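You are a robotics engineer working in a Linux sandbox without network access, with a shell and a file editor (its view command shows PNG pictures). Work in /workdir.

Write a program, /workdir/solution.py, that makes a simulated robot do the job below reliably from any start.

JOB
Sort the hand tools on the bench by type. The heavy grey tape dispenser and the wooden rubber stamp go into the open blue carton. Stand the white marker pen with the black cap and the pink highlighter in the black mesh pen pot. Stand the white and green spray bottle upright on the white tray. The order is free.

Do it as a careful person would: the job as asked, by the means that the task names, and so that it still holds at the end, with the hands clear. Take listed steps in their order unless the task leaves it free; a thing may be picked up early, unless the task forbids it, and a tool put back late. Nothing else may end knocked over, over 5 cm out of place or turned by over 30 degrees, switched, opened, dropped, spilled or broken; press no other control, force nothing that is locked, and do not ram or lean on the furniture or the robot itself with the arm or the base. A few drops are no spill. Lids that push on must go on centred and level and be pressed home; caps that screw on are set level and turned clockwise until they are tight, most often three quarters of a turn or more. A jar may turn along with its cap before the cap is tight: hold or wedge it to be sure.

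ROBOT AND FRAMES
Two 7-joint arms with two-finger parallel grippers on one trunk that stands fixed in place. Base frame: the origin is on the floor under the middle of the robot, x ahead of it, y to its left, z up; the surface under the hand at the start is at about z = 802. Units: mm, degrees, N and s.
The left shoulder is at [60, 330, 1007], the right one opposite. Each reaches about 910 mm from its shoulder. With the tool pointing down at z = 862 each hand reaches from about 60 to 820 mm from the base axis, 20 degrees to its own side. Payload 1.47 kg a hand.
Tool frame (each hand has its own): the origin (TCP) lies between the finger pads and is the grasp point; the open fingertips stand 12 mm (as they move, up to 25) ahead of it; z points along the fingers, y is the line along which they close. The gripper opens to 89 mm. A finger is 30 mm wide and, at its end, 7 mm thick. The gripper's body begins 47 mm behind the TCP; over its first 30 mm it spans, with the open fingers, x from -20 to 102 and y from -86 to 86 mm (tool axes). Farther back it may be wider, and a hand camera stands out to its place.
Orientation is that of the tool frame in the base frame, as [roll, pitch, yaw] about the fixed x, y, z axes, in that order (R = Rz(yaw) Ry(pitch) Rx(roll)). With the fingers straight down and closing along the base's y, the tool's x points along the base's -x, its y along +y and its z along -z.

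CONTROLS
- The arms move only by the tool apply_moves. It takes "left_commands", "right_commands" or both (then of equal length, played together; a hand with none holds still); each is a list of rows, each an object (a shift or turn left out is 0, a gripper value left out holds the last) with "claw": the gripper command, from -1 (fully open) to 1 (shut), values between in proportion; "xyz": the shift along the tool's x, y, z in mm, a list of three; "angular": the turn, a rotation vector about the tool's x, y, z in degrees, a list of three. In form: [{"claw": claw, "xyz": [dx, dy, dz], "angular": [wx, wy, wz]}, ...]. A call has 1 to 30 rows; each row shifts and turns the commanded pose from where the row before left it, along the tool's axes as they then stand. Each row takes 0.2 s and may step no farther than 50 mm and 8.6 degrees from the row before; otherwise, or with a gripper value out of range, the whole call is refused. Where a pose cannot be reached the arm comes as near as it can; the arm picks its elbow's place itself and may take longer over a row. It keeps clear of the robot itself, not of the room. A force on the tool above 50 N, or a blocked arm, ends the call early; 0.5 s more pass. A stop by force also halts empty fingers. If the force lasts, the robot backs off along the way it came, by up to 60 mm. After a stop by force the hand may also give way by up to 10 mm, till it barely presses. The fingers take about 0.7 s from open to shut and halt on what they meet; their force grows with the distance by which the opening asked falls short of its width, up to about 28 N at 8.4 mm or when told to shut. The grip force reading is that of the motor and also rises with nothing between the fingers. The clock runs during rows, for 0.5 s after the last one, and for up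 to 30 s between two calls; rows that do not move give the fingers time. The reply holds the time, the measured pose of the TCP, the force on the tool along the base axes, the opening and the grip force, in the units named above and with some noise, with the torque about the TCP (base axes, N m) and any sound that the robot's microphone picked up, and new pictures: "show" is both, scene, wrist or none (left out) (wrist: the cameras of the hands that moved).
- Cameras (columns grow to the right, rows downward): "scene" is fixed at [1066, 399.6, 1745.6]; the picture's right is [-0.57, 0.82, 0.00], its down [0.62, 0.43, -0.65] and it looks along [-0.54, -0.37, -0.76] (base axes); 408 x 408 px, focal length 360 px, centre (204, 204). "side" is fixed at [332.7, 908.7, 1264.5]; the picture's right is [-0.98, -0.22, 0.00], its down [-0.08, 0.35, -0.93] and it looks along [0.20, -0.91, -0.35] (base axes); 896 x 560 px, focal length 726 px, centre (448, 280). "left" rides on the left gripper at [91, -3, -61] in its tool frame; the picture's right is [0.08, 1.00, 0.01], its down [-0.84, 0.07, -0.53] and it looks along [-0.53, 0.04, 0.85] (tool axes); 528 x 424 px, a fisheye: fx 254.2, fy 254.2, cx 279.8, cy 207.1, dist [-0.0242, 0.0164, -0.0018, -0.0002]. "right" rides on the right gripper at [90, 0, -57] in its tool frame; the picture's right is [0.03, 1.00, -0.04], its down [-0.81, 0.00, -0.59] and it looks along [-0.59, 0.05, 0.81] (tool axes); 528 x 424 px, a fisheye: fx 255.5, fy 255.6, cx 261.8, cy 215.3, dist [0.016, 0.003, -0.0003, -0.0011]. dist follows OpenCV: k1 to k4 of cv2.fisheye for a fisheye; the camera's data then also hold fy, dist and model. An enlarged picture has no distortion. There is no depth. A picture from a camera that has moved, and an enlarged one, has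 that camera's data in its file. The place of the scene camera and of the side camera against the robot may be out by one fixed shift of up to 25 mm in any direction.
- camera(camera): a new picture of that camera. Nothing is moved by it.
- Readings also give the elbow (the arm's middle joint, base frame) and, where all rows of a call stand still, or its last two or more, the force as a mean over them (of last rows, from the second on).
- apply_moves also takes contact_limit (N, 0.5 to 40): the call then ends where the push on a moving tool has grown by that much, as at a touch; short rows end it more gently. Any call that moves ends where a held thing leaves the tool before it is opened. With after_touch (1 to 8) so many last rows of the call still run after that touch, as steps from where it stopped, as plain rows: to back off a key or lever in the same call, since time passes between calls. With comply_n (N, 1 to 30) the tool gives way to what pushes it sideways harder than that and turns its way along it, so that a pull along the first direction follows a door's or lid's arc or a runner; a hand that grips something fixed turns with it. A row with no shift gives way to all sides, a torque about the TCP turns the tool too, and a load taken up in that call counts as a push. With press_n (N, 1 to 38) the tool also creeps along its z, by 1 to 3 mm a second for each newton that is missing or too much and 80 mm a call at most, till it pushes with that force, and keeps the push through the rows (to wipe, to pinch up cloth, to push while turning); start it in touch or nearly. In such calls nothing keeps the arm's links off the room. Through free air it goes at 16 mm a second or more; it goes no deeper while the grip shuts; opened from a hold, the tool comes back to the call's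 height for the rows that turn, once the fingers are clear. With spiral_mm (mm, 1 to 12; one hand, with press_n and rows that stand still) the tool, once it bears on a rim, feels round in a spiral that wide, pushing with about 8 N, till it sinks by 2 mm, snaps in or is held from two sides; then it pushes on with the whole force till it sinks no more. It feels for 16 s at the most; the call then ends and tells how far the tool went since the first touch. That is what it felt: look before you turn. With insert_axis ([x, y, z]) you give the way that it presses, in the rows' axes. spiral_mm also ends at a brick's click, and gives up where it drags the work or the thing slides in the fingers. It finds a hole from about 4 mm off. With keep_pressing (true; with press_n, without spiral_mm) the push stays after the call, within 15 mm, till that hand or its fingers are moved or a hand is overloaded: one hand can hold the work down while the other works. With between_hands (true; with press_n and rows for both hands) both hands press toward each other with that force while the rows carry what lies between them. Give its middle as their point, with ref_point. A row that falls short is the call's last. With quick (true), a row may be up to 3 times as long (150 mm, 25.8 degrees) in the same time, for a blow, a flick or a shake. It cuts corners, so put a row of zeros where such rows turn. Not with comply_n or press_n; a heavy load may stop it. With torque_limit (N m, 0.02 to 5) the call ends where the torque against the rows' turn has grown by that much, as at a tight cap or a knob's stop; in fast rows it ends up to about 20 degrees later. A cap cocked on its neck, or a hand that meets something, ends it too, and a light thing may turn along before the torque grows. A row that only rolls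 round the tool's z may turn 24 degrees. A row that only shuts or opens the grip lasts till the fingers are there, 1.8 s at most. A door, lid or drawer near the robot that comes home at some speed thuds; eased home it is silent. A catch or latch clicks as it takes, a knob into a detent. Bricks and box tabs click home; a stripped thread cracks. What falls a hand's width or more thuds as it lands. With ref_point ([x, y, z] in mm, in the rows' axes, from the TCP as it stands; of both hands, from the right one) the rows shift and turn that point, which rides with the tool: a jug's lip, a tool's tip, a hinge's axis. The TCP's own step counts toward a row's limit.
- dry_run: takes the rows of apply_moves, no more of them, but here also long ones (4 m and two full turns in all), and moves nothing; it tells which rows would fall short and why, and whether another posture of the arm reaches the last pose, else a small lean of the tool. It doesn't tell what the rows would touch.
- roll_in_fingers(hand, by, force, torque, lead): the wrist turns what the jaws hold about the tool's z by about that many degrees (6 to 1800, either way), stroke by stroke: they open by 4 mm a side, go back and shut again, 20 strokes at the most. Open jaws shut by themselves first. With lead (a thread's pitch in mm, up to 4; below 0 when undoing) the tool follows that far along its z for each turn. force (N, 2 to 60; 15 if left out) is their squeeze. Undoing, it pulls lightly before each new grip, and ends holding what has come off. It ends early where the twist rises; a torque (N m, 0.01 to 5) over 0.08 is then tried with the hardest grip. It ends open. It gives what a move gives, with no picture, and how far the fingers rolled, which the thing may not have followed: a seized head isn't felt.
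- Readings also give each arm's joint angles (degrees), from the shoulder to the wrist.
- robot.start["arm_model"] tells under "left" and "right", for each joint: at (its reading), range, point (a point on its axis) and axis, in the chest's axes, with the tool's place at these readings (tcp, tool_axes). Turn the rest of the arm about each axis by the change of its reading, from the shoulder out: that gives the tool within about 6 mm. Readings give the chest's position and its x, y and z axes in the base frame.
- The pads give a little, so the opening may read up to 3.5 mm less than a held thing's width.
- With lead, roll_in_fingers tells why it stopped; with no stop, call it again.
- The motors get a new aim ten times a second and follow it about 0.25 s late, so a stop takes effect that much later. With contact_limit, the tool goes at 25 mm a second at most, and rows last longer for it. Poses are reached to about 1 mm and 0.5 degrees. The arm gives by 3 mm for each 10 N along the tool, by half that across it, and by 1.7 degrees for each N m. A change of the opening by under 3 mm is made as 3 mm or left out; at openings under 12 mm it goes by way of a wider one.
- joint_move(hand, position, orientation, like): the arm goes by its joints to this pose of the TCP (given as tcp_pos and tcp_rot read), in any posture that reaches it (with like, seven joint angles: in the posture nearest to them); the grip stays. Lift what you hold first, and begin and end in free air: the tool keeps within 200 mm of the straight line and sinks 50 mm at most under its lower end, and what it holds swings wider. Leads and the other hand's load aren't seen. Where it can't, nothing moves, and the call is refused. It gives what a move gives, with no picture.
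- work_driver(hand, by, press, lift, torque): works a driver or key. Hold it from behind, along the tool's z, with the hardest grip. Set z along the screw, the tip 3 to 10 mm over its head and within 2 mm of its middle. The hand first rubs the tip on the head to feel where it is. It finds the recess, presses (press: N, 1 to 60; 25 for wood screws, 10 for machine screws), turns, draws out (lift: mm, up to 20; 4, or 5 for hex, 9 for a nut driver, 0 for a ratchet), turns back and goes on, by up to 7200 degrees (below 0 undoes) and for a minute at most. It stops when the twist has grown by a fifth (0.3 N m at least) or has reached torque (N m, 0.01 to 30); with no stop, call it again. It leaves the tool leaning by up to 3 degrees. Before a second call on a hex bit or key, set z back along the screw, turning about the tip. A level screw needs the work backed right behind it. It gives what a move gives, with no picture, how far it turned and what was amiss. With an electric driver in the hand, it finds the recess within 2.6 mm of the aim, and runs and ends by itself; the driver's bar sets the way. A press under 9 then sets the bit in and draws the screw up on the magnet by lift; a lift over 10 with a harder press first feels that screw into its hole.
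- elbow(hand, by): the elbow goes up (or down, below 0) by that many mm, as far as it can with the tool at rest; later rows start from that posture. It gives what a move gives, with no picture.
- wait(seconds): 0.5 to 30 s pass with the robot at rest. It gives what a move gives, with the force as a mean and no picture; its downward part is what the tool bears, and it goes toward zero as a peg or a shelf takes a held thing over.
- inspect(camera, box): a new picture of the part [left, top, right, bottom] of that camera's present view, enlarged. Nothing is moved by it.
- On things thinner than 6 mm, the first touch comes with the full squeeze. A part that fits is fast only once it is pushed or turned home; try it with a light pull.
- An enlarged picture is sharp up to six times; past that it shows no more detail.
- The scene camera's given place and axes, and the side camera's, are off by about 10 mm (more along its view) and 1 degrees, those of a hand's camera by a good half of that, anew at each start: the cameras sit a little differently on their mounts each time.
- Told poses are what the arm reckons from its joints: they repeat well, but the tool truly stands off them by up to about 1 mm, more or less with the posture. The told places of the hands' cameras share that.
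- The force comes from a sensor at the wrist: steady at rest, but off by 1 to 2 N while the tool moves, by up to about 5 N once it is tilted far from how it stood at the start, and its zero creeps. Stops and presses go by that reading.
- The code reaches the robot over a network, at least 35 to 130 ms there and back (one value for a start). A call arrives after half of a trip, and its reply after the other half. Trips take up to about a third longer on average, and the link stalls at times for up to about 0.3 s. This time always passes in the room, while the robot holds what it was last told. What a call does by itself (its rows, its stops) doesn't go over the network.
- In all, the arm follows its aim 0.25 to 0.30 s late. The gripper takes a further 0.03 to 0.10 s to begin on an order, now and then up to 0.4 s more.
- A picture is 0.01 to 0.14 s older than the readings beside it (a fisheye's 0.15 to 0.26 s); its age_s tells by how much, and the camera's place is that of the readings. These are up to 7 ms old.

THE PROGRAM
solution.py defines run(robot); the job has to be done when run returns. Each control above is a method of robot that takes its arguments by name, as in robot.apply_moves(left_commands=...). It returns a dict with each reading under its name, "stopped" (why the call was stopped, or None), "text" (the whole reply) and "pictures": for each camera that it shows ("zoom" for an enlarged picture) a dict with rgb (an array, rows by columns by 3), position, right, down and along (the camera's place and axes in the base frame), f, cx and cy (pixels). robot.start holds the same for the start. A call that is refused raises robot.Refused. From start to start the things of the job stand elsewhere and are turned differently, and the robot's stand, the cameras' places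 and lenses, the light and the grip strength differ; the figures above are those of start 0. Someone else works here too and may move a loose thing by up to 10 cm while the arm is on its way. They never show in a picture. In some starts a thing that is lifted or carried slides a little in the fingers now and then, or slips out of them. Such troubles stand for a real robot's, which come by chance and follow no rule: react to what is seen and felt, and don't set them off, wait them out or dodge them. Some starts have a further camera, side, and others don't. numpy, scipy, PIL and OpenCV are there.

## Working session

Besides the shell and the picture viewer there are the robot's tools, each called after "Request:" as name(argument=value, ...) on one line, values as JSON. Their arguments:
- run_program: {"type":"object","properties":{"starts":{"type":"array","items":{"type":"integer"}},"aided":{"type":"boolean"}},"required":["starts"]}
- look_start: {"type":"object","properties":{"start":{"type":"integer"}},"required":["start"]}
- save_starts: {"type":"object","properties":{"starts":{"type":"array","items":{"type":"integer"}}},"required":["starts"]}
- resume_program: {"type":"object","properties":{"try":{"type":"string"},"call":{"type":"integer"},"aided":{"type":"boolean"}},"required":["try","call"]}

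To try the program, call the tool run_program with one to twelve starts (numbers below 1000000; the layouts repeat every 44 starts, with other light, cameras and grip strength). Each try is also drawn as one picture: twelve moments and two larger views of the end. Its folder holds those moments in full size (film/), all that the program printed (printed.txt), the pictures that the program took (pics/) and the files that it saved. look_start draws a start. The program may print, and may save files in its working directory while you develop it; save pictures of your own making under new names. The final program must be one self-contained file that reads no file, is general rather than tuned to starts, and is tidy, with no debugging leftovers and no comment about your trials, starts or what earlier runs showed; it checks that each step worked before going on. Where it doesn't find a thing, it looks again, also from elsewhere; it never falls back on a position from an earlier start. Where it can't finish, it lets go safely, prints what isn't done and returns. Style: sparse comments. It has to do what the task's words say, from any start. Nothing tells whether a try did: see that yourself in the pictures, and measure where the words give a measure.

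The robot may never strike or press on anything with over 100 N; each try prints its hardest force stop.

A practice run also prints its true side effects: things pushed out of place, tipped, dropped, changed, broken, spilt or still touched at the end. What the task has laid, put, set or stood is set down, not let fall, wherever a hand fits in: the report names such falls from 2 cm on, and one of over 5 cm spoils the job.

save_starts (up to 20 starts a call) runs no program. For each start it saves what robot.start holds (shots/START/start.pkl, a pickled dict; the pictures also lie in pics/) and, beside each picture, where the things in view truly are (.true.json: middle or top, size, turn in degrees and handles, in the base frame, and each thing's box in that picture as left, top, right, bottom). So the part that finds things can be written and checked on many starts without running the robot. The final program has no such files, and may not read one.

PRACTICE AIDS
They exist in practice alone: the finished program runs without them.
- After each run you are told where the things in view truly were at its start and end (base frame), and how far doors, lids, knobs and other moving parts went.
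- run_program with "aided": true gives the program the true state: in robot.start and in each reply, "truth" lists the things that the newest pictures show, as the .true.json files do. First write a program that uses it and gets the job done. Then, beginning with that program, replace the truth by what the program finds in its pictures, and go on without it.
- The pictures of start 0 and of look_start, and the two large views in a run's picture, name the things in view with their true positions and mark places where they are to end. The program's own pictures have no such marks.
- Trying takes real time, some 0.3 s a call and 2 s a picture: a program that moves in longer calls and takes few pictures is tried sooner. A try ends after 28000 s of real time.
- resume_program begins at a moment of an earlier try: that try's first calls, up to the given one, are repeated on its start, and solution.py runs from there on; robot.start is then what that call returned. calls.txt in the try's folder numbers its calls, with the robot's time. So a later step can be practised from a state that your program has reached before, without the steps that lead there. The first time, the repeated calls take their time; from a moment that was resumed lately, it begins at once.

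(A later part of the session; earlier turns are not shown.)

View /workdir/dev/a.png

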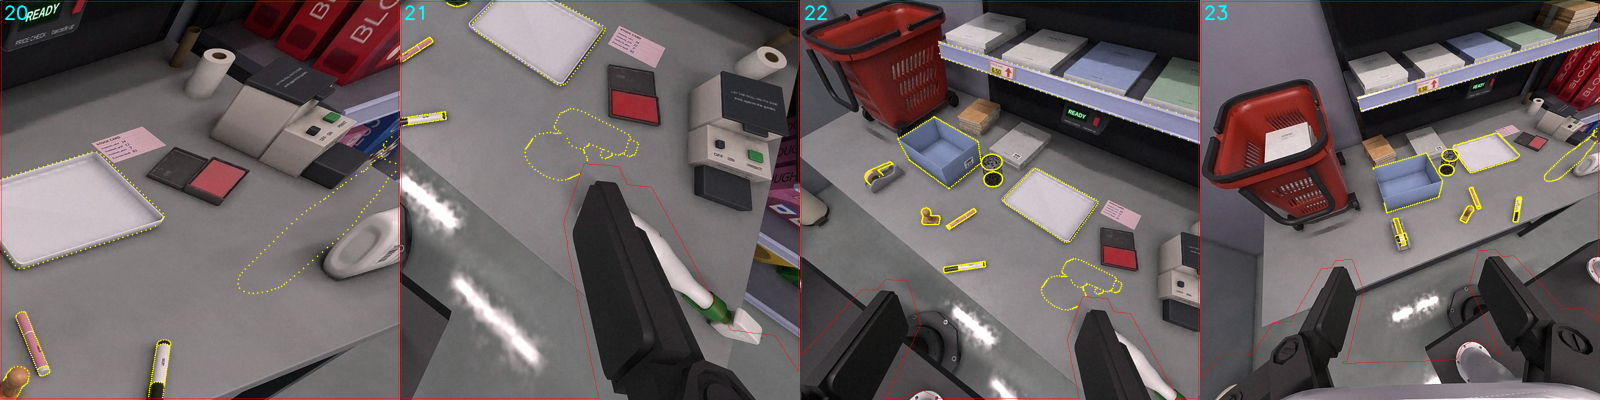

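```bash
cd /workdir/dev; ls; ls src; wc -l src/*; cat build.sh; cat src/a_geometry.py src/b_shapes.py
```

```text
a.png
b.png
base0.py
build.sh
c1.py
c2.py
c3.py
c4.py
c5.py
c6.py
c7.py
c8.py
ed.py
hv.py
o1.txt
o2.txt
p1.py
p2.py
p3.py
sc0.png
sc1.png
sc2.png
src
t1.py
t2.py
t3.py
t4.py
tail.py
tr.py
v5.pkl
vw.py
w10.pkl
w24.pkl
w25.pkl
w9.pkl
x1.py
a_geometry.py
b_shapes.py
c_vision.py
c_zscene.py
d_arm.py
e_plan.py
f_job.py
  188 src/a_geometry.py
  165 src/b_shapes.py
  277 src/c_vision.py
  109 src/c_zscene.py
  163 src/d_arm.py
  248 src/e_plan.py
  306 src/f_job.py
 1456 total
#!/bin/bash
cd /workdir/dev; cat src/*.py "$@" > ../solution.py; python -m py_compile ../solution.py && wc -l ../solution.py; rm -rf ../__pycache__
"""Sort the bench: dispenser and stamp into the carton, pens into the pot, bottle onto the tray.

Poses are 4 x 4 matrices, or stacks of them, in the base frame; units are mm, degrees and N.
"""
import heapq
from contextlib import suppress
from dataclasses import dataclass, field
from functools import partial
from itertools import combinations

import cv2
import numpy as np
from numpy.linalg import inv, norm
from scipy.spatial import ConvexHull
from scipy.spatial.distance import cdist
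from scipy.spatial.transform import Rotation

X, Y, Z = np.eye(3)


# ---------------------------------------------------------------- geometry

def unit(v):
    return v / (norm(v, axis=-1, keepdims=True) + 1e-12)


def ramp(x, zero, one):
    return np.clip((x - zero) / (one - zero), 0, 1)


def grid(*axes):
    return [a.ravel() for a in np.meshgrid(*axes, indexing="ij")]


def pose(rotation=np.eye(3), position=(0, 0, 0)):
    position = np.asarray(position, float)
    frame = np.zeros(np.broadcast_shapes(rotation.shape[:-2], position.shape[:-1]) + (4, 4))
    frame[..., :3, :3], frame[..., :3, 3], frame[..., 3, 3] = rotation, position, 1
    return frame


def shift(x=0, y=0, z=0):
    return pose(position=np.stack(np.broadcast_arrays(x, y, z), -1))


def rotate(vector):
    vector = np.asarray(vector, float)
    matrices = Rotation.from_rotvec(vector.reshape(-1, 3), degrees=True).as_matrix()
    return pose(matrices.reshape(vector.shape + (3,)))


def turn(axis, angle):
    return rotate(np.asarray(angle)[..., None] * axis)


def rotation_vector(frame):
    vectors = Rotation.from_matrix(frame[..., :3, :3].reshape(-1, 3, 3)).as_rotvec(degrees=True)
    return vectors.reshape(frame.shape[:-2] + (3,))


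def origin(frame):
    return frame[..., :3, 3]


def carry(frame, points):
    return points @ frame[..., :3, :3].swapaxes(-1, -2) + frame[..., None, :3, 3]


def apart(a, b):
    """Distance and angle between poses."""
    return norm(origin(a) - origin(b), axis=-1), norm(rotation_vector(inv(a) @ b), axis=-1)


def blend(a, b, share, turned=None):
    share = np.asarray(share, float)[..., None]
    turned = share if turned is None else np.asarray(turned, float)[..., None]
    rotation = (a @ rotate(rotation_vector(inv(a) @ b) * turned))[..., :3, :3]
    return pose(rotation, origin(a) + share * (origin(b) - origin(a)))


def heading(v):
    return np.degrees(np.arctan2(v[..., 1], v[..., 0]))


def tool_pose(position, azimuth, tilt):
    """The fingers lean from straight down toward the azimuth, with the camera on that side."""
    return pose(position=position) @ turn(Z, azimuth) @ turn(Y, -tilt) @ turn(X, 180)


def lattice(xs, ys, zs):
    return np.stack(grid(xs, ys, zs), -1).astype(float)


def oval(a, b, z, count=16):
    angle = np.arange(count) * 2 * np.pi / count
    return np.stack([a * np.cos(angle), b * np.sin(angle), np.full(count, z)], -1)


def loft(*rings):
    return np.vstack([oval(*ring) for ring in rings])


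def rod(x0, x1, radius):
    return loft((radius, radius, x0), (radius, radius, x1))[:, [2, 0, 1]]


def wheel(x, z, radius, half):
    return loft((radius, radius, -half, 20), (radius, radius, half, 20))[:, [0, 2, 1]] + [x, 0, z]


def slab(half, *outline):
    return np.array([(x, y, z) for x, z in outline for y in (-half, half)], float)


def rounded(a, b, radius, z):
    corner = oval(radius, radius, z, 16)[1::2]
    return corner + np.sign(corner) * [a - radius, b - radius, 0]


def border(a, b, z):
    along = np.array([-0.8, 0, 0.8])
    return np.vstack([lattice(a * along, (-b, b), z), lattice((-a, a), b * along, z)])


class Block:
    """An upright box, possibly with round corners or hollow, for keeping distances."""

    def __init__(self, xs, ys, zs, radius=0, wall=0):
        spans = np.array([xs, ys, zs], float)
        self.centre, self.half = spans.mean(1), abs(spans[:, 1] - spans[:, 0]) / 2
        self.corners, self.radius, self.wall = lattice(xs, ys, zs), radius, wall

    def outside(self, points):
        """Signed distance from the footprint."""
        x, y, _ = (abs(points - self.centre) - self.half + self.radius).T
        return np.hypot(x.clip(0), y.clip(0)) + np.maximum(x, y).clip(None, 0) - self.radius

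    def distance(self, points):
        flat, z = self.outside(points), abs(points[:, 2] - self.centre[2]) - self.half[2]
        if self.wall:
            flat = abs(flat + self.wall / 2) - self.wall / 2
        return np.hypot(flat.clip(0), z.clip(0)) + np.maximum(flat, z).clip(None, 0)

    def balls(self, largest=14):
        """Rows of x, y, z and radius that fill the box."""
        radius = min(self.half.min(), largest)
        inner = self.half - radius
        counts = np.ceil(2 * inner / max(1.7 * radius, 9) - 0.25).astype(int) + 1
        centres = lattice(*[np.linspace(-h, h, n) if n > 1 else 0 for h, n in zip(inner, counts)])
        return np.c_[centres + self.centre, np.full(len(centres), radius)]


class Part:
    """A convex piece of one colour, with samples along its edges."""

    def __init__(self, colour, points, spacing=5):
        hull = ConvexHull(points)
        self.colour, self.corners = colour, points[hull.vertices]
        self.planes = np.unique(hull.equations.round(5), axis=0)
        samples = []
        for face, neighbours in enumerate(hull.neighbors):
            for k, other in enumerate(neighbours):
                normals = hull.equations[[face, other], :3]
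                if face < other and normals[0] @ normals[1] < 0.9999:
                    a, b = points[np.delete(hull.simplices[face], k)]
                    n = max(1, round(norm(b - a) / spacing))
                    samples += [(a + (b - a) * (i + 0.5) / n, (b - a) / n, *normals) for i in range(n)]
        self.samples = np.array(samples).swapaxes(0, 1)

    def outline(self, eye):
        """Points of the silhouette, their outward normals and the lengths they stand for."""
        points, steps, first, second = self.samples
        sight = unit(points - eye)
        keep = ((first * sight).sum(1) < 0) != ((second * sight).sum(1) < 0)
        across = np.cross(steps[keep], sight[keep])
        outward = np.sign((across * (points[keep] - self.corners.mean(0))).sum(1))
        return points[keep], unit(across) * outward[:, None], norm(across, axis=1)

    def crossing(self, eye, points):
        """The share of the way from the eye to each point at which the ray enters; inf if never."""
        height = self.planes[:, :3] @ eye + self.planes[:, 3]
        rate = (points - eye) @ self.planes[:, :3].T + 1e-9
        share = -height / rate
        enter = np.where(rate < 0, share, 0).max(1)
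        leave = np.where(rate > 0, share, np.inf).min(1)
        return np.where(enter < leave, enter, np.inf)


# ---------------------------------------------------------------- the things

@dataclass
class Grip:
    """Where to hold a thing: across `axis` if it is round, else closing along `axis`."""
    point: tuple
    axis: np.ndarray
    width: float
    depth: float
    tilt: float
    round: bool = False
    cost: float = 0


@dataclass(eq=False)
class Thing:
    """Probes are (colour, points); a leading '-' asks for any other colour."""
    name: str
    parts: list
    probes: list
    blocks: list
    step: float = 5
    grips: tuple = ()
    rests: list = field(default_factory=lambda: [np.eye(4)])
    symmetry: float = 360
    centring: float = 0
    opaque: bool = True
    pose: np.ndarray = None
    lost: bool = True

    def __post_init__(self):
        self.corners = np.vstack([piece.corners for piece in self.parts or self.blocks])
        self.middle = (self.corners.min(0) + self.corners.max(0)) / 2
        self.radius = norm(self.corners - self.middle, axis=1).max()

    def centre(self, frame=None):
        return carry(self.pose if frame is None else frame, self.middle[None])[..., 0, :]

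    def foot(self, frame=None):
        frame = self.pose if frame is None else frame
        return (frame[..., 2, :3] @ self.corners.T).min(-1) + frame[..., 2, 3]

    def resting(self, frame, level):
        return shift(z=level - self.foot(frame)) @ frame

    def balls(self):
        return np.vstack([block.balls() for block in self.blocks])

    def holds(self, points, margin):
        return self.blocks[0].outside(carry(inv(self.pose), points)) < -margin

    def hides(self, eye, points):
        hidden = np.zeros(len(points), bool)
        if norm(np.cross(unit(points - eye), self.centre() - eye), axis=1).min() < self.radius:
            eye, points = carry(inv(self.pose), eye[None])[0], carry(inv(self.pose), points)
            for part in self.parts:
                hidden |= part.crossing(eye, points) < 1 - 2.5 / norm(points - eye, axis=1)
        return hidden

    def moved(self, before):
        return norm(carry(self.pose, self.corners) - carry(before, self.corners), axis=-1).max(-1)

    def nearest_twin(self, frame):
        """Of the poses that look just like this one, the nearest to the present pose."""
        twins = frame @ turn(Z, np.arange(0, 360, self.symmetry))
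        return twins[self.moved(twins).argmin()]


def pen(name, half, radius, bands, probes):
    grips = [Grip((end * (half - 17), 0, 0), X, 2 * radius, radius - 1, 40, round=True) for end in (-1, 1)]
    return Thing(name, [Part(colour, rod(a, b, radius), 4) for colour, a, b in bands], probes,
                 [Block((-half, half), (-radius, radius), (-radius, radius))], 5, grips)


def catalogue():
    dispenser = Thing(
        "tape dispenser",
        [Part("tape", wheel(26.5, 39.5, 32.5, 9.5)), Part("dark", wheel(26.5, 39.5, 16, 22)),
         Part("tape", slab(9.5, (20, 71.3), (-66, 56), (-66, 55.5))),
         Part(None, slab(29, (-75, 0), (75, 0), (72, 28), (-75, 32))),
         Part(None, slab(28, (-75, 0), (-50, 0), (-50, 35), (-62, 54), (-74, 54))),
         *[Part(None, slab(5.5, (-30, 30), (72, 28), (35, 52)) + [0, y, 0]) for y in (-23, 23)]],
        [("tape", lattice((26, 42, 10), 0, 62)), ("tape", np.array([(-15, 0, 65), (-35, 0, 61), (-57, 0, 57)])),
         ("dark", lattice(24, (-16, 16), 52)), ("-tape", lattice((-50, -20, 30), (-22, 22), 64)),
         ("-tape", lattice((-78, 72), 0, 60))],
        [Block((-75, 75), (-29, 29), (0, 38)), Block((-75, -52), (-28, 28), (30, 57)),
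         Block((-10, 65), (-29, 29), (25, 53)), Block((-6, 59), (-10, 10), (52, 72))],
        grips=[Grip((0, 0, 28), Y, 58, 16, 40), Grip((22, 0, 64), Y, 19, 7, 20, cost=2.2),
               Grip((15, 0, 35), Z, 71, 12, 40)],
        rests=[np.eye(4), turn(X, 90), turn(X, -90)])
    stamp = Thing(
        "rubber stamp",
        [Part("wood", np.vstack([rounded(31, 15.5, 3, 4), rounded(30.5, 15, 3, 18.5)]), 4),
         Part("wood", loft((8.5, 8.5, 18), (7, 7, 36)), 4),
         Part("wood", loft((7, 7, 35), (13, 13, 50), (15.7, 15.7, 60), (13.8, 13.8, 70), (8, 8, 75), (1, 1, 78)), 4)],
        [("wood", lattice(0, 0, (62, 70, 50, 35))), ("wood", lattice((-24, 24), (-7, 7), 15)),
         ("-wood", oval(27, 27, 66, 8)), ("-wood", border(42, 27, 16))],
        [Block((-31, 31), (-16, 16), (0, 19)), Block((-16, 16), (-16, 16), (19, 78), 16)],
        grips=[Grip((0, 0, 60), Z, 31, 18, 50, round=True)],
        rests=[np.eye(4), turn(X, 90), turn(Y, 105)], symmetry=180)
    bottle = Thing(
        "spray bottle",
        [Part("pale", loft((47, 24, 0), (53, 29, 8), (53, 29, 105), (47, 28, 120), (35, 23, 140)), 8),
         Part("pale", loft((35, 23, 139), (25, 20.5, 160), (15, 15, 183)), 6),
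         Part("pale", loft((14, 14, 182), (14, 14, 210))),
         Part("green", loft((16.5, 16.5, 209), (16.5, 16.5, 227))), Part("green", loft((11, 11, 226), (11, 11, 240))),
         Part("pale", slab(12.5, (-46, 249), (-46, 269), (22, 269), (32, 262), (40, 232), (34, 227), (16, 239))),
         Part("green", lattice((-58, -46), (-8, 8), (252, 268)), 4),
         Part("green", slab(7, (-42, 248), (-32, 246), (-39, 202), (-46, 202), (-47, 222)))],
        [("green", lattice((0, -8), 0, 218)), ("green", lattice(-52, 0, 260)), ("green", lattice(-42, 0, (210, 228))),
         ("white", lattice((-32, -5, 22), 0, 264)), ("pale", lattice((-30, 0, 30), 0, 125)),
         ("-green", lattice((-80, 60), 0, (220, 260)))],
        [Block((-53, 53), (-29, 29), (0, 130), 25), Block((-35, 35), (-24, 24), (130, 168), 22),
         Block((-17, 17), (-17, 17), (168, 228), 17), Block((-58, 40), (-13, 13), (230, 270)),
         Block((-47, -33), (-7, 7), (202, 240))],
        grips=[Grip((0, 0, 253), Y, 26, 16, 90), Grip((0, 0, 205), Z, 33, 14, 90, round=True, cost=0.8)],
        rests=[np.eye(4), turn(X, 90), turn(X, -90)])
    highlighter = pen(
        "highlighter", 61, 8.2, [("white", -61, -53), ("pink", -53, 61)],
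        [("pink", lattice((0, -15, -32, -47), 0, 2)), ("pink", lattice((28, 42, 55), 0, 2)),
         ("pale", lattice(-58, 0, 2)), ("-pink", lattice((-40, 0, 40), (-19, 19), 2)),
         ("-pink", lattice((-63, 70), 0, 2))])
    marker = pen(
        "marker pen", 67.5, 8.7, [("dark", -67.5, -59.5), ("bright", -59.5, 19), ("dark", 19, 67.5)],
        [("dark", lattice((43, 27, 59), 0, 5)), ("-dark", lattice((30, 55), -21, 6)),
         ("-dark", lattice((30, 55), 21, 6)), ("bright", lattice((-52, -42), 0, 6)),
         ("bright", lattice((0, 11), 0, 6)), ("-bright", lattice((-63.5, 25), 0, 6))])
    carton = Thing(
        "carton",
        [Part("blue", lattice(xs, ys, zs), 10) for xs, ys, zs in (
            ((-100, -98), (-140, 140), (0, 110)), ((98, 100), (-140, 140), (0, 110)),
            ((-100, 100), (-140, -138), (0, 110)), ((-100, 100), (138, 140), (0, 110)),
            ((-100, 100), (-140, 140), (0, 1)))],
        [("blue", border(88, 128, 105)), ("blue", border(88, 128, 10)), ("-blue", border(116, 156, 112))],
        [Block((-100, 100), (-140, 140), (0, 110), wall=3)], 12, symmetry=180)
    pot = Thing(
        "pen pot",
        [Part("dark", loft((40, 40, 92, 32), (40, 40, 98, 32))), Part("dark", loft((40, 40, 0, 32), (40, 40, 6, 32)))],
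        [("dark", np.vstack([[(0, 0, 3)], oval(30, 30, 3, 6)])), ("dark", oval(37, 37, 94, 12)),
         ("-dark", oval(51, 51, 98, 8)), ("-dark", oval(54, 54, 0, 8))],
        [Block((-40, 40), (-40, 40), (0, 98), 40, wall=4)], symmetry=1, opaque=False)
    tray = Thing(
        "tray",
        [Part("white", np.vstack([rounded(145, 108, 12, 0), rounded(150, 113, 14, 22)]), 10)],
        [("white", lattice((0, -70, 70), (0, -50, 50), 5)), ("white", border(130, 93, 10)),
         ("-white", border(166, 129, 20))],
        [Block((-150, 150), (-113, 113), (0, 23), 14, wall=8)], 12, symmetry=180, centring=1.5, opaque=False)
    along = np.array([0, -250, 250, -500, 500])
    shelf = Thing(
        "shelf",
        [Part(None, lattice((285, 290), (-600, 600), (0, 620)), 600),
         *[Part("steel", slab(600, (-5, z), (5, z + 42), (7, z + 42)), 20) for z in (298, 578)]],
        [("steel", lattice(0, along, 320)), ("steel", lattice(0, along, (587, 611))), ("dark", lattice(0, along, 565)),
         ("red", lattice((-150, 0, 150), (830, 1000), (80, 280))), ("-steel", lattice(0, along, (285, 353))),
         ("steel", lattice(0, (-585, 585), (320, 600))), ("-steel", lattice(0, (-615, 615), (320, 600))),
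         ("dark", lattice(285, 575, (420, 500))), ("-dark", lattice(285, 680, (420, 500)))],
        [Block((-10, 400), (-620, 620), (295, 900)), Block((10, 400), (-150, 150), (195, 300)),
         Block((270, 400), (-700, 1300), (0, 900)), Block((-310, 300), (-700, -430), (0, 130)),
         Block((-300, 250), (712, 1118), (170, 385), 70), Block((-265, 215), (735, 1095), (0, 170)),
         Block((-350, -275), (800, 1030), (150, 350))], 12, opaque=False)
    return carton, shelf, tray, pot, bottle, dispenser, stamp, highlighter, marker


BENCH_HEIGHT, FLOOR = 800, 4
BENCH_FROM_SHELF = Block((-595, 280), (-620, 1250), (-30, 0))
```

```bash
cd /workdir/dev; cat src/c_vision.py src/c_zscene.py
```

```text
# ---------------------------------------------------------------- vision

# Memberships by log lightness, log red/green and log blue/green, all relative to the bench.
COLOURS = {
    "dark": lambda light, r, b: ramp(light, -0.45, -0.8) * ramp(np.hypot(r, b), 0.35, 0.2),
    "white": lambda light, r, b: ramp(light, 0.05, 0.28) * ramp(np.hypot(r, b), 0.16, 0.09),
    "bright": lambda light, r, b: ramp(light, -0.4, 0.25) * ramp(np.hypot(r, b), 0.2, 0.1),
    "bench": lambda light, r, b: ramp(abs(light), 0.55, 0.3) * ramp(np.hypot(r, b), 0.14, 0.07),
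    "pale": lambda light, r, b: ramp(light, -0.6, 0.1) * ramp(np.hypot(r, b), 0.2, 0.1),
    "pink": lambda light, r, b: ramp(r, 0.15, 0.28) * ramp(r, 0.75, 0.6) * ramp(b, -0.06, 0.02),
    "wood": lambda light, r, b: ramp(b, -0.15, -0.25) * ramp(r + 0.5 * b, -0.03, 0.04) * ramp(r, 0.65, 0.5),
    "tape": lambda light, r, b: ramp(b, -0.13, -0.24) * ramp(r + 0.5 * b, 0.04, -0.02) * ramp(r, -0.03, 0.03),
    "green": lambda light, r, b: ramp(r, -0.12, -0.35) * ramp(b, -0.1, -0.3),
    "blue": lambda light, r, b: ramp(b - r, 0.11, 0.2) * ramp(r, 0.05, 0) * ramp(b, 0.03, 0.08),
    "steel": lambda light, r, b: ramp(b - r, 0.03, 0.09) * ramp(light, -0.3, 0.05),
    "red": lambda light, r, b: ramp(r, 0.4, 0.6),
}
ON_SURFACE = (30, 30, 1, 0.01, 0.01, 20)
ANY_HEIGHT = (30, 30, 15, 0.01, 0.01, 20)
LEANING = (15, 15, 2, 10, 10, 10)
IN_HAND = (6, 0.7, 6, 1.5, 12, 1.5)
FOUND, SURE = 0.3, 0.55


class View:
    """An undistorted picture, with the robot's own body masked out."""

    def __init__(self, picture, hand, blocks, balls):
        self.rgb, self.hand, self.blocks, self.balls = picture["rgb"], hand, blocks, balls
        self.focal, self.middle = picture["f"], np.array([picture["cx"], picture["cy"]]) - 0.5
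        self.told = camera_pose(picture)
        self.logs = np.log(cv2.GaussianBlur(self.rgb.astype(np.float32), (0, 0), 0.7) + 8)

    def mount(self, correction):
        self.frame = self.told @ correction
        self.eye, self.inward = origin(self.frame), inv(self.frame)
        self.clear = np.zeros(self.rgb.shape[:2], np.uint8)
        self.clear[2:-2, 2:-2] = 1
        outlines = list(self.blocks)
        for *centre, radius in self.balls:
            sight = unit(centre - self.eye)
            side = unit(np.cross(sight, self.frame[:3, 1]))
            outlines.append(centre + oval(radius, radius, 0, 10) @ [side, np.cross(sight, side), sight])
        for corners in outlines:
            depth = carry(self.inward, corners)[:, 2:] - 8
            front, back = grid(np.flatnonzero(depth > 0), np.flatnonzero(depth <= 0))
            cuts = corners[front] + (corners[back] - corners[front]) * depth[front] / (depth[front] - depth[back])
            corners = np.vstack([corners[depth[:, 0] > 0], cuts])
            if len(corners) > 2:
                cv2.fillConvexPoly(self.clear, cv2.convexHull(self.project(corners).astype(np.int32)), 0)

    def balance(self, grey):
        red, green, blue = cv2.split(self.logs - grey.astype(np.float32))
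        self.tones = cv2.merge([(red + green + blue) / 3, red - green, blue - green])
        self.maps = {}

    def colour(self, name):
        if name not in self.maps:
            self.maps[name] = COLOURS[name](*cv2.split(self.tones))
        return self.maps[name]

    def project(self, points):
        local = points @ self.inward[:3, :3].T + self.inward[:3, 3]
        return local[..., :2] * (self.focal / np.maximum(local[..., 2:], 1e-3)) + self.middle

    def pixels(self, points, others=()):
        """Flat pixel indices of points, and whether each is in plain view past the other things."""
        height, width = self.clear.shape
        spot = (self.project(points) + 0.5).clip(0, (width - 1, height - 1)).astype(np.int32)
        index = spot[..., 1] * width + spot[..., 0]
        seen = self.clear.ravel()[index] > 0
        for other in others:
            if other.opaque and seen.any():
                seen[seen] = ~other.hides(self.eye, points[seen])
        return index, seen


def camera_pose(picture):
    axes = np.array([picture["right"], picture["down"], picture["along"]]).T
    return pose(Rotation.from_matrix(axes).as_matrix(), picture["position"])


def bench_grey(views, points):
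    """The commonest colour at these points."""
    logs = np.vstack([view.logs.reshape(-1, 3)[index[seen]] for view in views for index, seen in [view.pixels(points)]])
    grey = np.median(logs, 0)
    for _ in range(8):
        light = (logs - grey).mean(1, keepdims=True)
        weight = np.exp(-(light[:, 0] / 0.25) ** 2 - (norm(logs - grey - light, axis=1) / 0.05) ** 2)
        grey = weight @ logs / weight.sum()
    return grey


def feature_matches(views):
    """Rows of two view numbers, the two rays in camera axes and the feature's size."""
    sift = cv2.SIFT_create(nfeatures=1500, contrastThreshold=0.02, enable_precise_upscale=True)
    features, matches = {}, []
    for number, view in enumerate(views):
        grey = cv2.cvtColor(view.rgb, cv2.COLOR_RGB2GRAY)
        grey = cv2.convertScaleAbs(grey, alpha=min(2, 170 / max(np.percentile(grey, 90), 1)))
        spots, codes = sift.detectAndCompute(grey, cv2.erode(view.clear, np.ones((15, 15))))
        if len(spots) > 2:
            rays = np.c_[(np.array([s.pt for s in spots]) - view.middle) / view.focal, np.ones(len(spots))]
            features[number] = unit(rays), unit(np.sqrt(codes)), np.array([s.size for s in spots])
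    for i, j in combinations(features, 2):
        (rays_i, codes_i, size_i), (rays_j, codes_j, size_j) = features[i], features[j]
        base = origin(views[i].told) - origin(views[j].told)
        if norm(base) < 30:
            continue
        planes = unit(np.cross(rays_i @ views[i].told[:3, :3].T, base))
        likeness = (codes_i @ codes_j.T) * (abs(planes @ views[j].told[:3, :3] @ rays_j.T) < 0.06)
        own, nearest = np.arange(len(rays_i)), np.argsort(-likeness, 1)[:, :2]
        best, second = np.sqrt((2 - 2 * likeness[own[:, None], nearest]).clip(0)).T
        sure = (best < np.minimum(0.75 * second, 0.4)) & (likeness.argmax(0)[nearest[:, 0]] == own)
        matches += [(i, j, *rays_i[a], *rays_j[b], max(size_i[a], size_j[b]))
                    for a, b in zip(own[sure], nearest[sure, 0])]
    return np.unique(np.array(matches).reshape(-1, 9), axis=0)


def calibrate(views):
    """How each hand camera really sits on its mount, from features seen in several views."""
    matches = feature_matches(views)
    first, second = matches[:, :2].astype(int).T
    told = np.array([view.told for view in views])
    hands = [int(view.hand == "right") for view in views]
    spread = np.repeat([[3.5, 0.45]] * 2 + [[0.4, 0.06]] * len(views), 3, axis=1)

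    def corrections(x):
        x = x.reshape(-1, 6) * spread
        return pose(position=x[:, :3]) @ rotate(x[:, 3:])

    def errors(x):
        frames = corrections(x)
        frames = told @ frames[hands] @ frames[2:]
        a = np.einsum("nij,nj->ni", frames[first, :3, :3], matches[:, 2:5])
        b = np.einsum("nij,nj->ni", frames[second, :3, :3], matches[:, 5:8])
        base = origin(frames)[first] - origin(frames)[second]
        plane_a, plane_b = np.cross(base, a), np.cross(base, b)
        scale = np.hypot(norm(plane_a, axis=1), norm(plane_b, axis=1)) * np.hypot(1, matches[:, 8] / 6)
        return 300 * (plane_a * b).sum(1) / scale

    x, steps = np.zeros(spread.size), np.eye(spread.size)
    for tolerance in (4, 4, 2, 2, 1, 1, 0.5, 0.5, 0.3, 0.3, 0.3, 0.3):
        error = errors(x)
        slopes = np.array([(errors(x + 1e-3 * step) - error) / 1e-3 for step in steps])
        weight = 1 / (1 + (error / tolerance) ** 2) / max(tolerance, 0.4) ** 2
        x -= np.linalg.solve(slopes * weight @ slopes.T + steps, slopes @ (weight * error) + x)
    return dict(zip(("left", "right"), corrections(x)))


def colour_share(views, colour, points, others=()):
    """How much the points have a colour in the views that show them, and in how many those are."""
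    total = count = 0
    for view in views:
        index, seen = view.pixels(points, others)
        total, count = total + view.colour(colour).ravel()[index] * seen, count + seen
    return total / np.maximum(count, 1), count


def probe_score(thing, frames, views, others=()):
    score = np.ones(len(frames))
    for colour, points in thing.probes:
        alive = np.flatnonzero(score > 0.12 * score.max(initial=0))
        share, count = colour_share(views, colour.lstrip("-"), carry(frames[alive], points), others)
        share = np.where(count, 1 - share if colour[0] == "-" else share, 0.4)
        factor = np.zeros(len(frames))
        factor[alive] = 0.05 + 0.95 * share.mean(1)
        score *= factor
    return score ** (1 / len(thing.probes))


def guesses(thing, views, spots, rest, yaws):
    """Poses on the spots whose first probe point has the right colour."""
    colour, points = thing.probes[0]
    rest = thing.resting(rest, 0)
    key = carry(rest, points[:1])[0]
    share, _ = colour_share(views, colour, spots + key[2] * Z)
    spots = spots[share > max(0.15, 0.35 * share.max(initial=0))]
    frames = pose(position=spots)[:, None] @ turn(Z, yaws) @ shift(-key[0], -key[1]) @ rest
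    return frames.reshape(-1, 4, 4)


def best_guesses(thing, frames, views, count):
    score, chosen = probe_score(thing, frames, views), []
    ends = carry(frames, np.array([thing.corners.min(0), thing.corners.max(0)]))
    least = max(0.25, 0.75 * score.max(initial=0))
    while len(chosen) < count and score.max(initial=0) >= least:
        best = score.argmax()
        chosen.append(frames[best])
        score[norm(ends - ends[best], axis=2).max(1) < 5 * thing.step] = 0
    return chosen


def visible_outline(thing, frame, view, others):
    """Per colour: the outline points in plain view, their outward normals and lengths."""
    eye = carry(inv(frame), view.eye[None])[0]
    for colour in sorted({part.colour for part in thing.parts if part.colour}):
        pieces = [part.outline(eye) for part in thing.parts if part.colour == colour]
        points, normals, lengths = map(np.concatenate, zip(*pieces))
        nearly = 1 - 2.5 / norm(points - eye, axis=1)
        keep = np.ones(len(points), bool)
        for part in thing.parts:
            keep &= part.crossing(eye, points - 0.3 * normals) > nearly - 0.02 * (part.colour == colour)
            if part.colour == colour:
                keep &= np.isinf(part.crossing(eye, points + 1.5 * normals))
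        points, normals = carry(frame, points), normals @ frame[:3, :3].T
        keep &= view.pixels(points + 3 * normals)[1] & view.pixels(points - 3 * normals, others)[1]
        if keep.any():
            yield colour, points[keep], normals[keep], lengths[keep]


def find_edges(view, colour, points, normals, window):
    """For each outline point: how far out the picture's edge lies (mm), and how clear it is."""
    spots = view.project(points)
    across = view.project(points + normals) - spots
    step = max(0.5, 0.8 / np.median(norm(across, axis=1)))
    reach = int(2 * window / step) + 5
    offsets = np.arange(-reach, reach + 1) * step
    where = (spots[:, None] + offsets[:, None] * across[:, None]).astype(np.float32)
    tones = cv2.remap(view.tones, where, None, cv2.INTER_LINEAR, borderMode=cv2.BORDER_REPLICATE)
    member = COLOURS[colour](*np.moveaxis(tones, -1, 0))
    tones = np.exp(tones[..., :1]) * np.dstack([np.ones_like(member), tones[..., 1:]])
    contrast = norm(tones[:, 3:-1] - tones[:, 1:-3], axis=2)
    inside, outside = member[:, :-4], member[:, 4:]
    clarity = contrast / (contrast + 0.08) * (0.25 + 0.75 * inside) * (1 - 0.4 * outside)
    peak = (contrast[:, 1:-1] >= contrast[:, :-2]) & (contrast[:, 1:-1] >= contrast[:, 2:])
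    clarity, offsets = clarity[:, 1:-1] * peak, offsets[3:-3]
    rows, best = np.arange(len(points)), (clarity * np.exp(-0.5 * (offsets / (window + step)) ** 2)).argmax(1)
    before, here, after = (contrast[rows, best + k] for k in range(3))
    fraction = (0.5 * (after - before) / (2 * here - before - after + 1e-6)).clip(-0.5, 0.5)
    return offsets[best] + step * fraction, clarity[rows, best], step


def fit(thing, frame, views, others, spread=ON_SURFACE, pivot=None):
    """Slide a thing's outline onto the edges in the views; returns the pose and its support, 0 to 1."""
    pivot = pose(position=thing.centre(frame)) if pivot is None else pivot
    spread, local, x, support = np.array(spread, float), inv(pivot) @ frame, np.zeros(6), 0
    for window in np.geomspace(1.6 * thing.step, 1.5, 4 + thing.step // 4):
        rows = []
        for view in views:
            for colour, points, normals, lengths in visible_outline(thing, frame, view, others):
                offsets, clarity, step = find_edges(view, colour, points, normals, window)
                normals = normals @ pivot[:3, :3]
                slopes = np.c_[normals, np.radians(np.cross(carry(inv(pivot), points), normals))] * spread
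                noise = 0.4 + 0.3 * step + 0.001 * norm(points - view.eye, axis=1)
                rows.append(np.c_[slopes, offsets, clarity, lengths * (0.3 if colour == "pale" else 1), noise])
        if not rows:
            return frame, 0
        rows = np.vstack(rows)
        slopes, (offsets, clarity, lengths, noise), change = rows[:, :6], rows[:, 6:].T, np.zeros(6)
        for tolerance in (window, 0.7 * window, 0.5 * window, 0.4 * window):
            miss = (offsets - slopes @ change) / (tolerance + noise)
            weight = clarity ** 2 * lengths / 5 / noise ** 2 / (1 + miss ** 2) ** 2
            change = np.linalg.solve(slopes.T * weight @ slopes + np.eye(6), slopes.T @ (weight * offsets) - x)
        x += change
        frame = pivot @ pose(position=(x * spread)[:3]) @ rotate((x * spread)[3:]) @ local
        close = abs(offsets - slopes @ change) < 1.5 * noise + 0.015 * thing.radius
        support = lengths @ (close * ramp(clarity, 0.15, 0.4)) / (lengths.sum() + 20)
    return frame, support


def share_in_view(thing, frame, views, others):
    points = carry(frame, np.vstack([points for colour, points in thing.probes if colour[0] != "-"]))
    return np.any([view.pixels(points, others)[1] for view in views], axis=0).mean()


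def best_fit(thing, frames, views, others, spread=ON_SURFACE, pivot=None):
    """The best of the fits that begin at these poses, and its score."""
    best, top = None, 0
    for frame in frames:
        frame, support = fit(thing, frame, views, others, spread, pivot)
        score = support * probe_score(thing, frame[None], views, others)[0]
        if score > top:
            best, top = frame, score
    return best, top


class Scene:
    """Where the things are, as far as the pictures have shown."""

    def __init__(self):
        self.things = catalogue()
        self.carton, self.shelf, self.tray, self.pot, self.bottle, dispenser, stamp, highlighter, marker = self.things
        self.homes = {self.bottle: self.tray, dispenser: self.carton, stamp: self.carton,
                      highlighter: self.pot, marker: self.pot}
        self.level, self.bare = BENCH_HEIGHT, np.zeros((0, 3))

    def known(self, but=None):
        return [thing for thing in self.things if thing.pose is not None and thing is not but]

    def on_bench(self, points, margin):
        if self.shelf.pose is None:
            return np.ones(len(points), bool)
        return BENCH_FROM_SHELF.outside(carry(inv(self.shelf.pose), points)) < -margin

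    def ground(self, points):
        """The height of whatever would bear a thing at these points."""
        heights = np.full(len(points), float(self.level))
        for holder in (self.carton, self.tray, self.pot):
            if holder.pose is not None:
                heights[holder.holds(points, 0)] = self.level + FLOOR
        return heights

    def at_home(self, thing):
        home = self.homes[thing]
        if thing.pose is None or home.pose is None or thing.foot() > self.level + 25:
            return False
        if home is self.tray:
            return thing.pose[2, 2] > 0.99 and home.holds(carry(thing.pose, thing.parts[0].corners), 0).all()
        return home.holds(thing.centre()[None], 5)[0]

    def contents(self, holder):
        return [thing for thing, home in self.homes.items() if home is holder and self.at_home(thing)]

    def map_bench(self, views):
        """Note the spots of bare bench, well away from its edges."""
        spots = lattice(range(300, 800, 40), range(-600, 800, 40), self.level)
        share, _ = colour_share(views, "bench", spots[:, None] + loft((35, 35, 0, 6), (75, 75, 0, 12)))
        self.bare = spots[(share.mean(1) > 0.7) & self.on_bench(spots, 90) & (self.ground(spots) == self.level)]

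    def settled(self, thing):
        """The pose that a thing takes once it is let go."""
        if self.homes[thing] is self.pot and self.at_home(thing):
            return thing.resting(thing.pose, self.level + FLOOR)
        ups = np.array([thing.pose[:3, :3] @ rest[2, :3] for rest in thing.rests])
        rotation = Rotation.align_vectors([Z], [ups[ups[:, 2].argmax()]])[0].as_matrix()
        return thing.resting(pose(rotation @ thing.pose[:3, :3], origin(thing.pose)), self.ground(thing.centre()[None])[0])

    def search(self, thing, views, near=None):
        """The likeliest pose of a thing, all over the bench or near a point, and its score."""
        others = self.known(thing)
        spots = lattice(np.arange(50, 1300, thing.step), np.arange(-900, 1300, thing.step), self.level)
        if near is not None:
            spots = spots[norm((spots - near)[:, :2], axis=1) < 115 + thing.radius / 2]
        if thing is self.shelf:
            frames = guesses(thing, views, spots, np.eye(4), np.arange(-60, 60, 2))
            frame, score = best_fit(thing, best_guesses(thing, frames, views, 4), views, others)
            slid = best_guesses(thing, frame @ shift(y=np.arange(-400, 400, 5)), views, 1) if score else []
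            return best_fit(thing, slid, views, others)
        spots, results = spots[self.on_bench(spots, -25)], [(None, 0)]
        if thing in self.homes:
            spots[:, 2] = self.ground(spots)
        if self.homes.get(thing) is self.pot and self.pot.pose is not None:
            x, y, yaw, lean = grid(*[range(-24, 25, 6)] * 2, range(0, 360, 10), (90, -90, 78, -78, 69, -69, 61, -61))
            frames = self.pot.pose @ shift(x, y) @ turn(Z, yaw) @ turn(Y, lean)
            frames = thing.resting(frames, self.level + FLOOR)
            frames = frames[clearance(carry_balls(frames, thing.balls()), [self.pot]) > -5]
            results.append(best_fit(thing, best_guesses(thing, frames, views, 3), views, others, LEANING))
        yaws = np.arange(0, 360, 360 if thing is self.pot else 6)
        for rest in thing.rests:
            if max(score for _, score in results) < SURE:
                frames = best_guesses(thing, guesses(thing, views, spots, rest, yaws), views, 4)
                spread = ANY_HEIGHT if thing is self.carton else ON_SURFACE
                results.append(best_fit(thing, frames, views, others, spread))
        return max(results, key=lambda result: result[1])

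    def find(self, thing, views):
        frame, score = self.search(thing, views)
        if score > FOUND:
            thing.pose, thing.lost = frame, False
            if thing is self.carton:
                self.level = thing.foot()
        return score > FOUND

    def track(self, thing, views, least=0):
        """Follow a thing's shifts over `least` mm; None if its place is hidden, False if it is gone."""
        others = self.known(thing)
        if share_in_view(thing, thing.pose, views, others) < (0.7 if least else 0.45):
            return None
        in_pot = self.homes.get(thing) is self.pot and self.at_home(thing)
        frame, score = best_fit(thing, [thing.pose], views, others, LEANING if in_pot else ON_SURFACE)
        if score < SURE:
            elsewhere = self.search(thing, views, thing.centre())
            frame, score = elsewhere if elsewhere[1] > score + 0.05 else (frame, score)
        thing.lost = score < FOUND
        if thing.lost:
            return False
        frame = thing.nearest_twin(frame)
        if thing.moved(frame) > 10:
            for inner in self.contents(thing):
                inner.pose = frame @ inv(thing.pose) @ inner.pose
        if thing.moved(frame) > least:
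            thing.pose = frame
        return True
```

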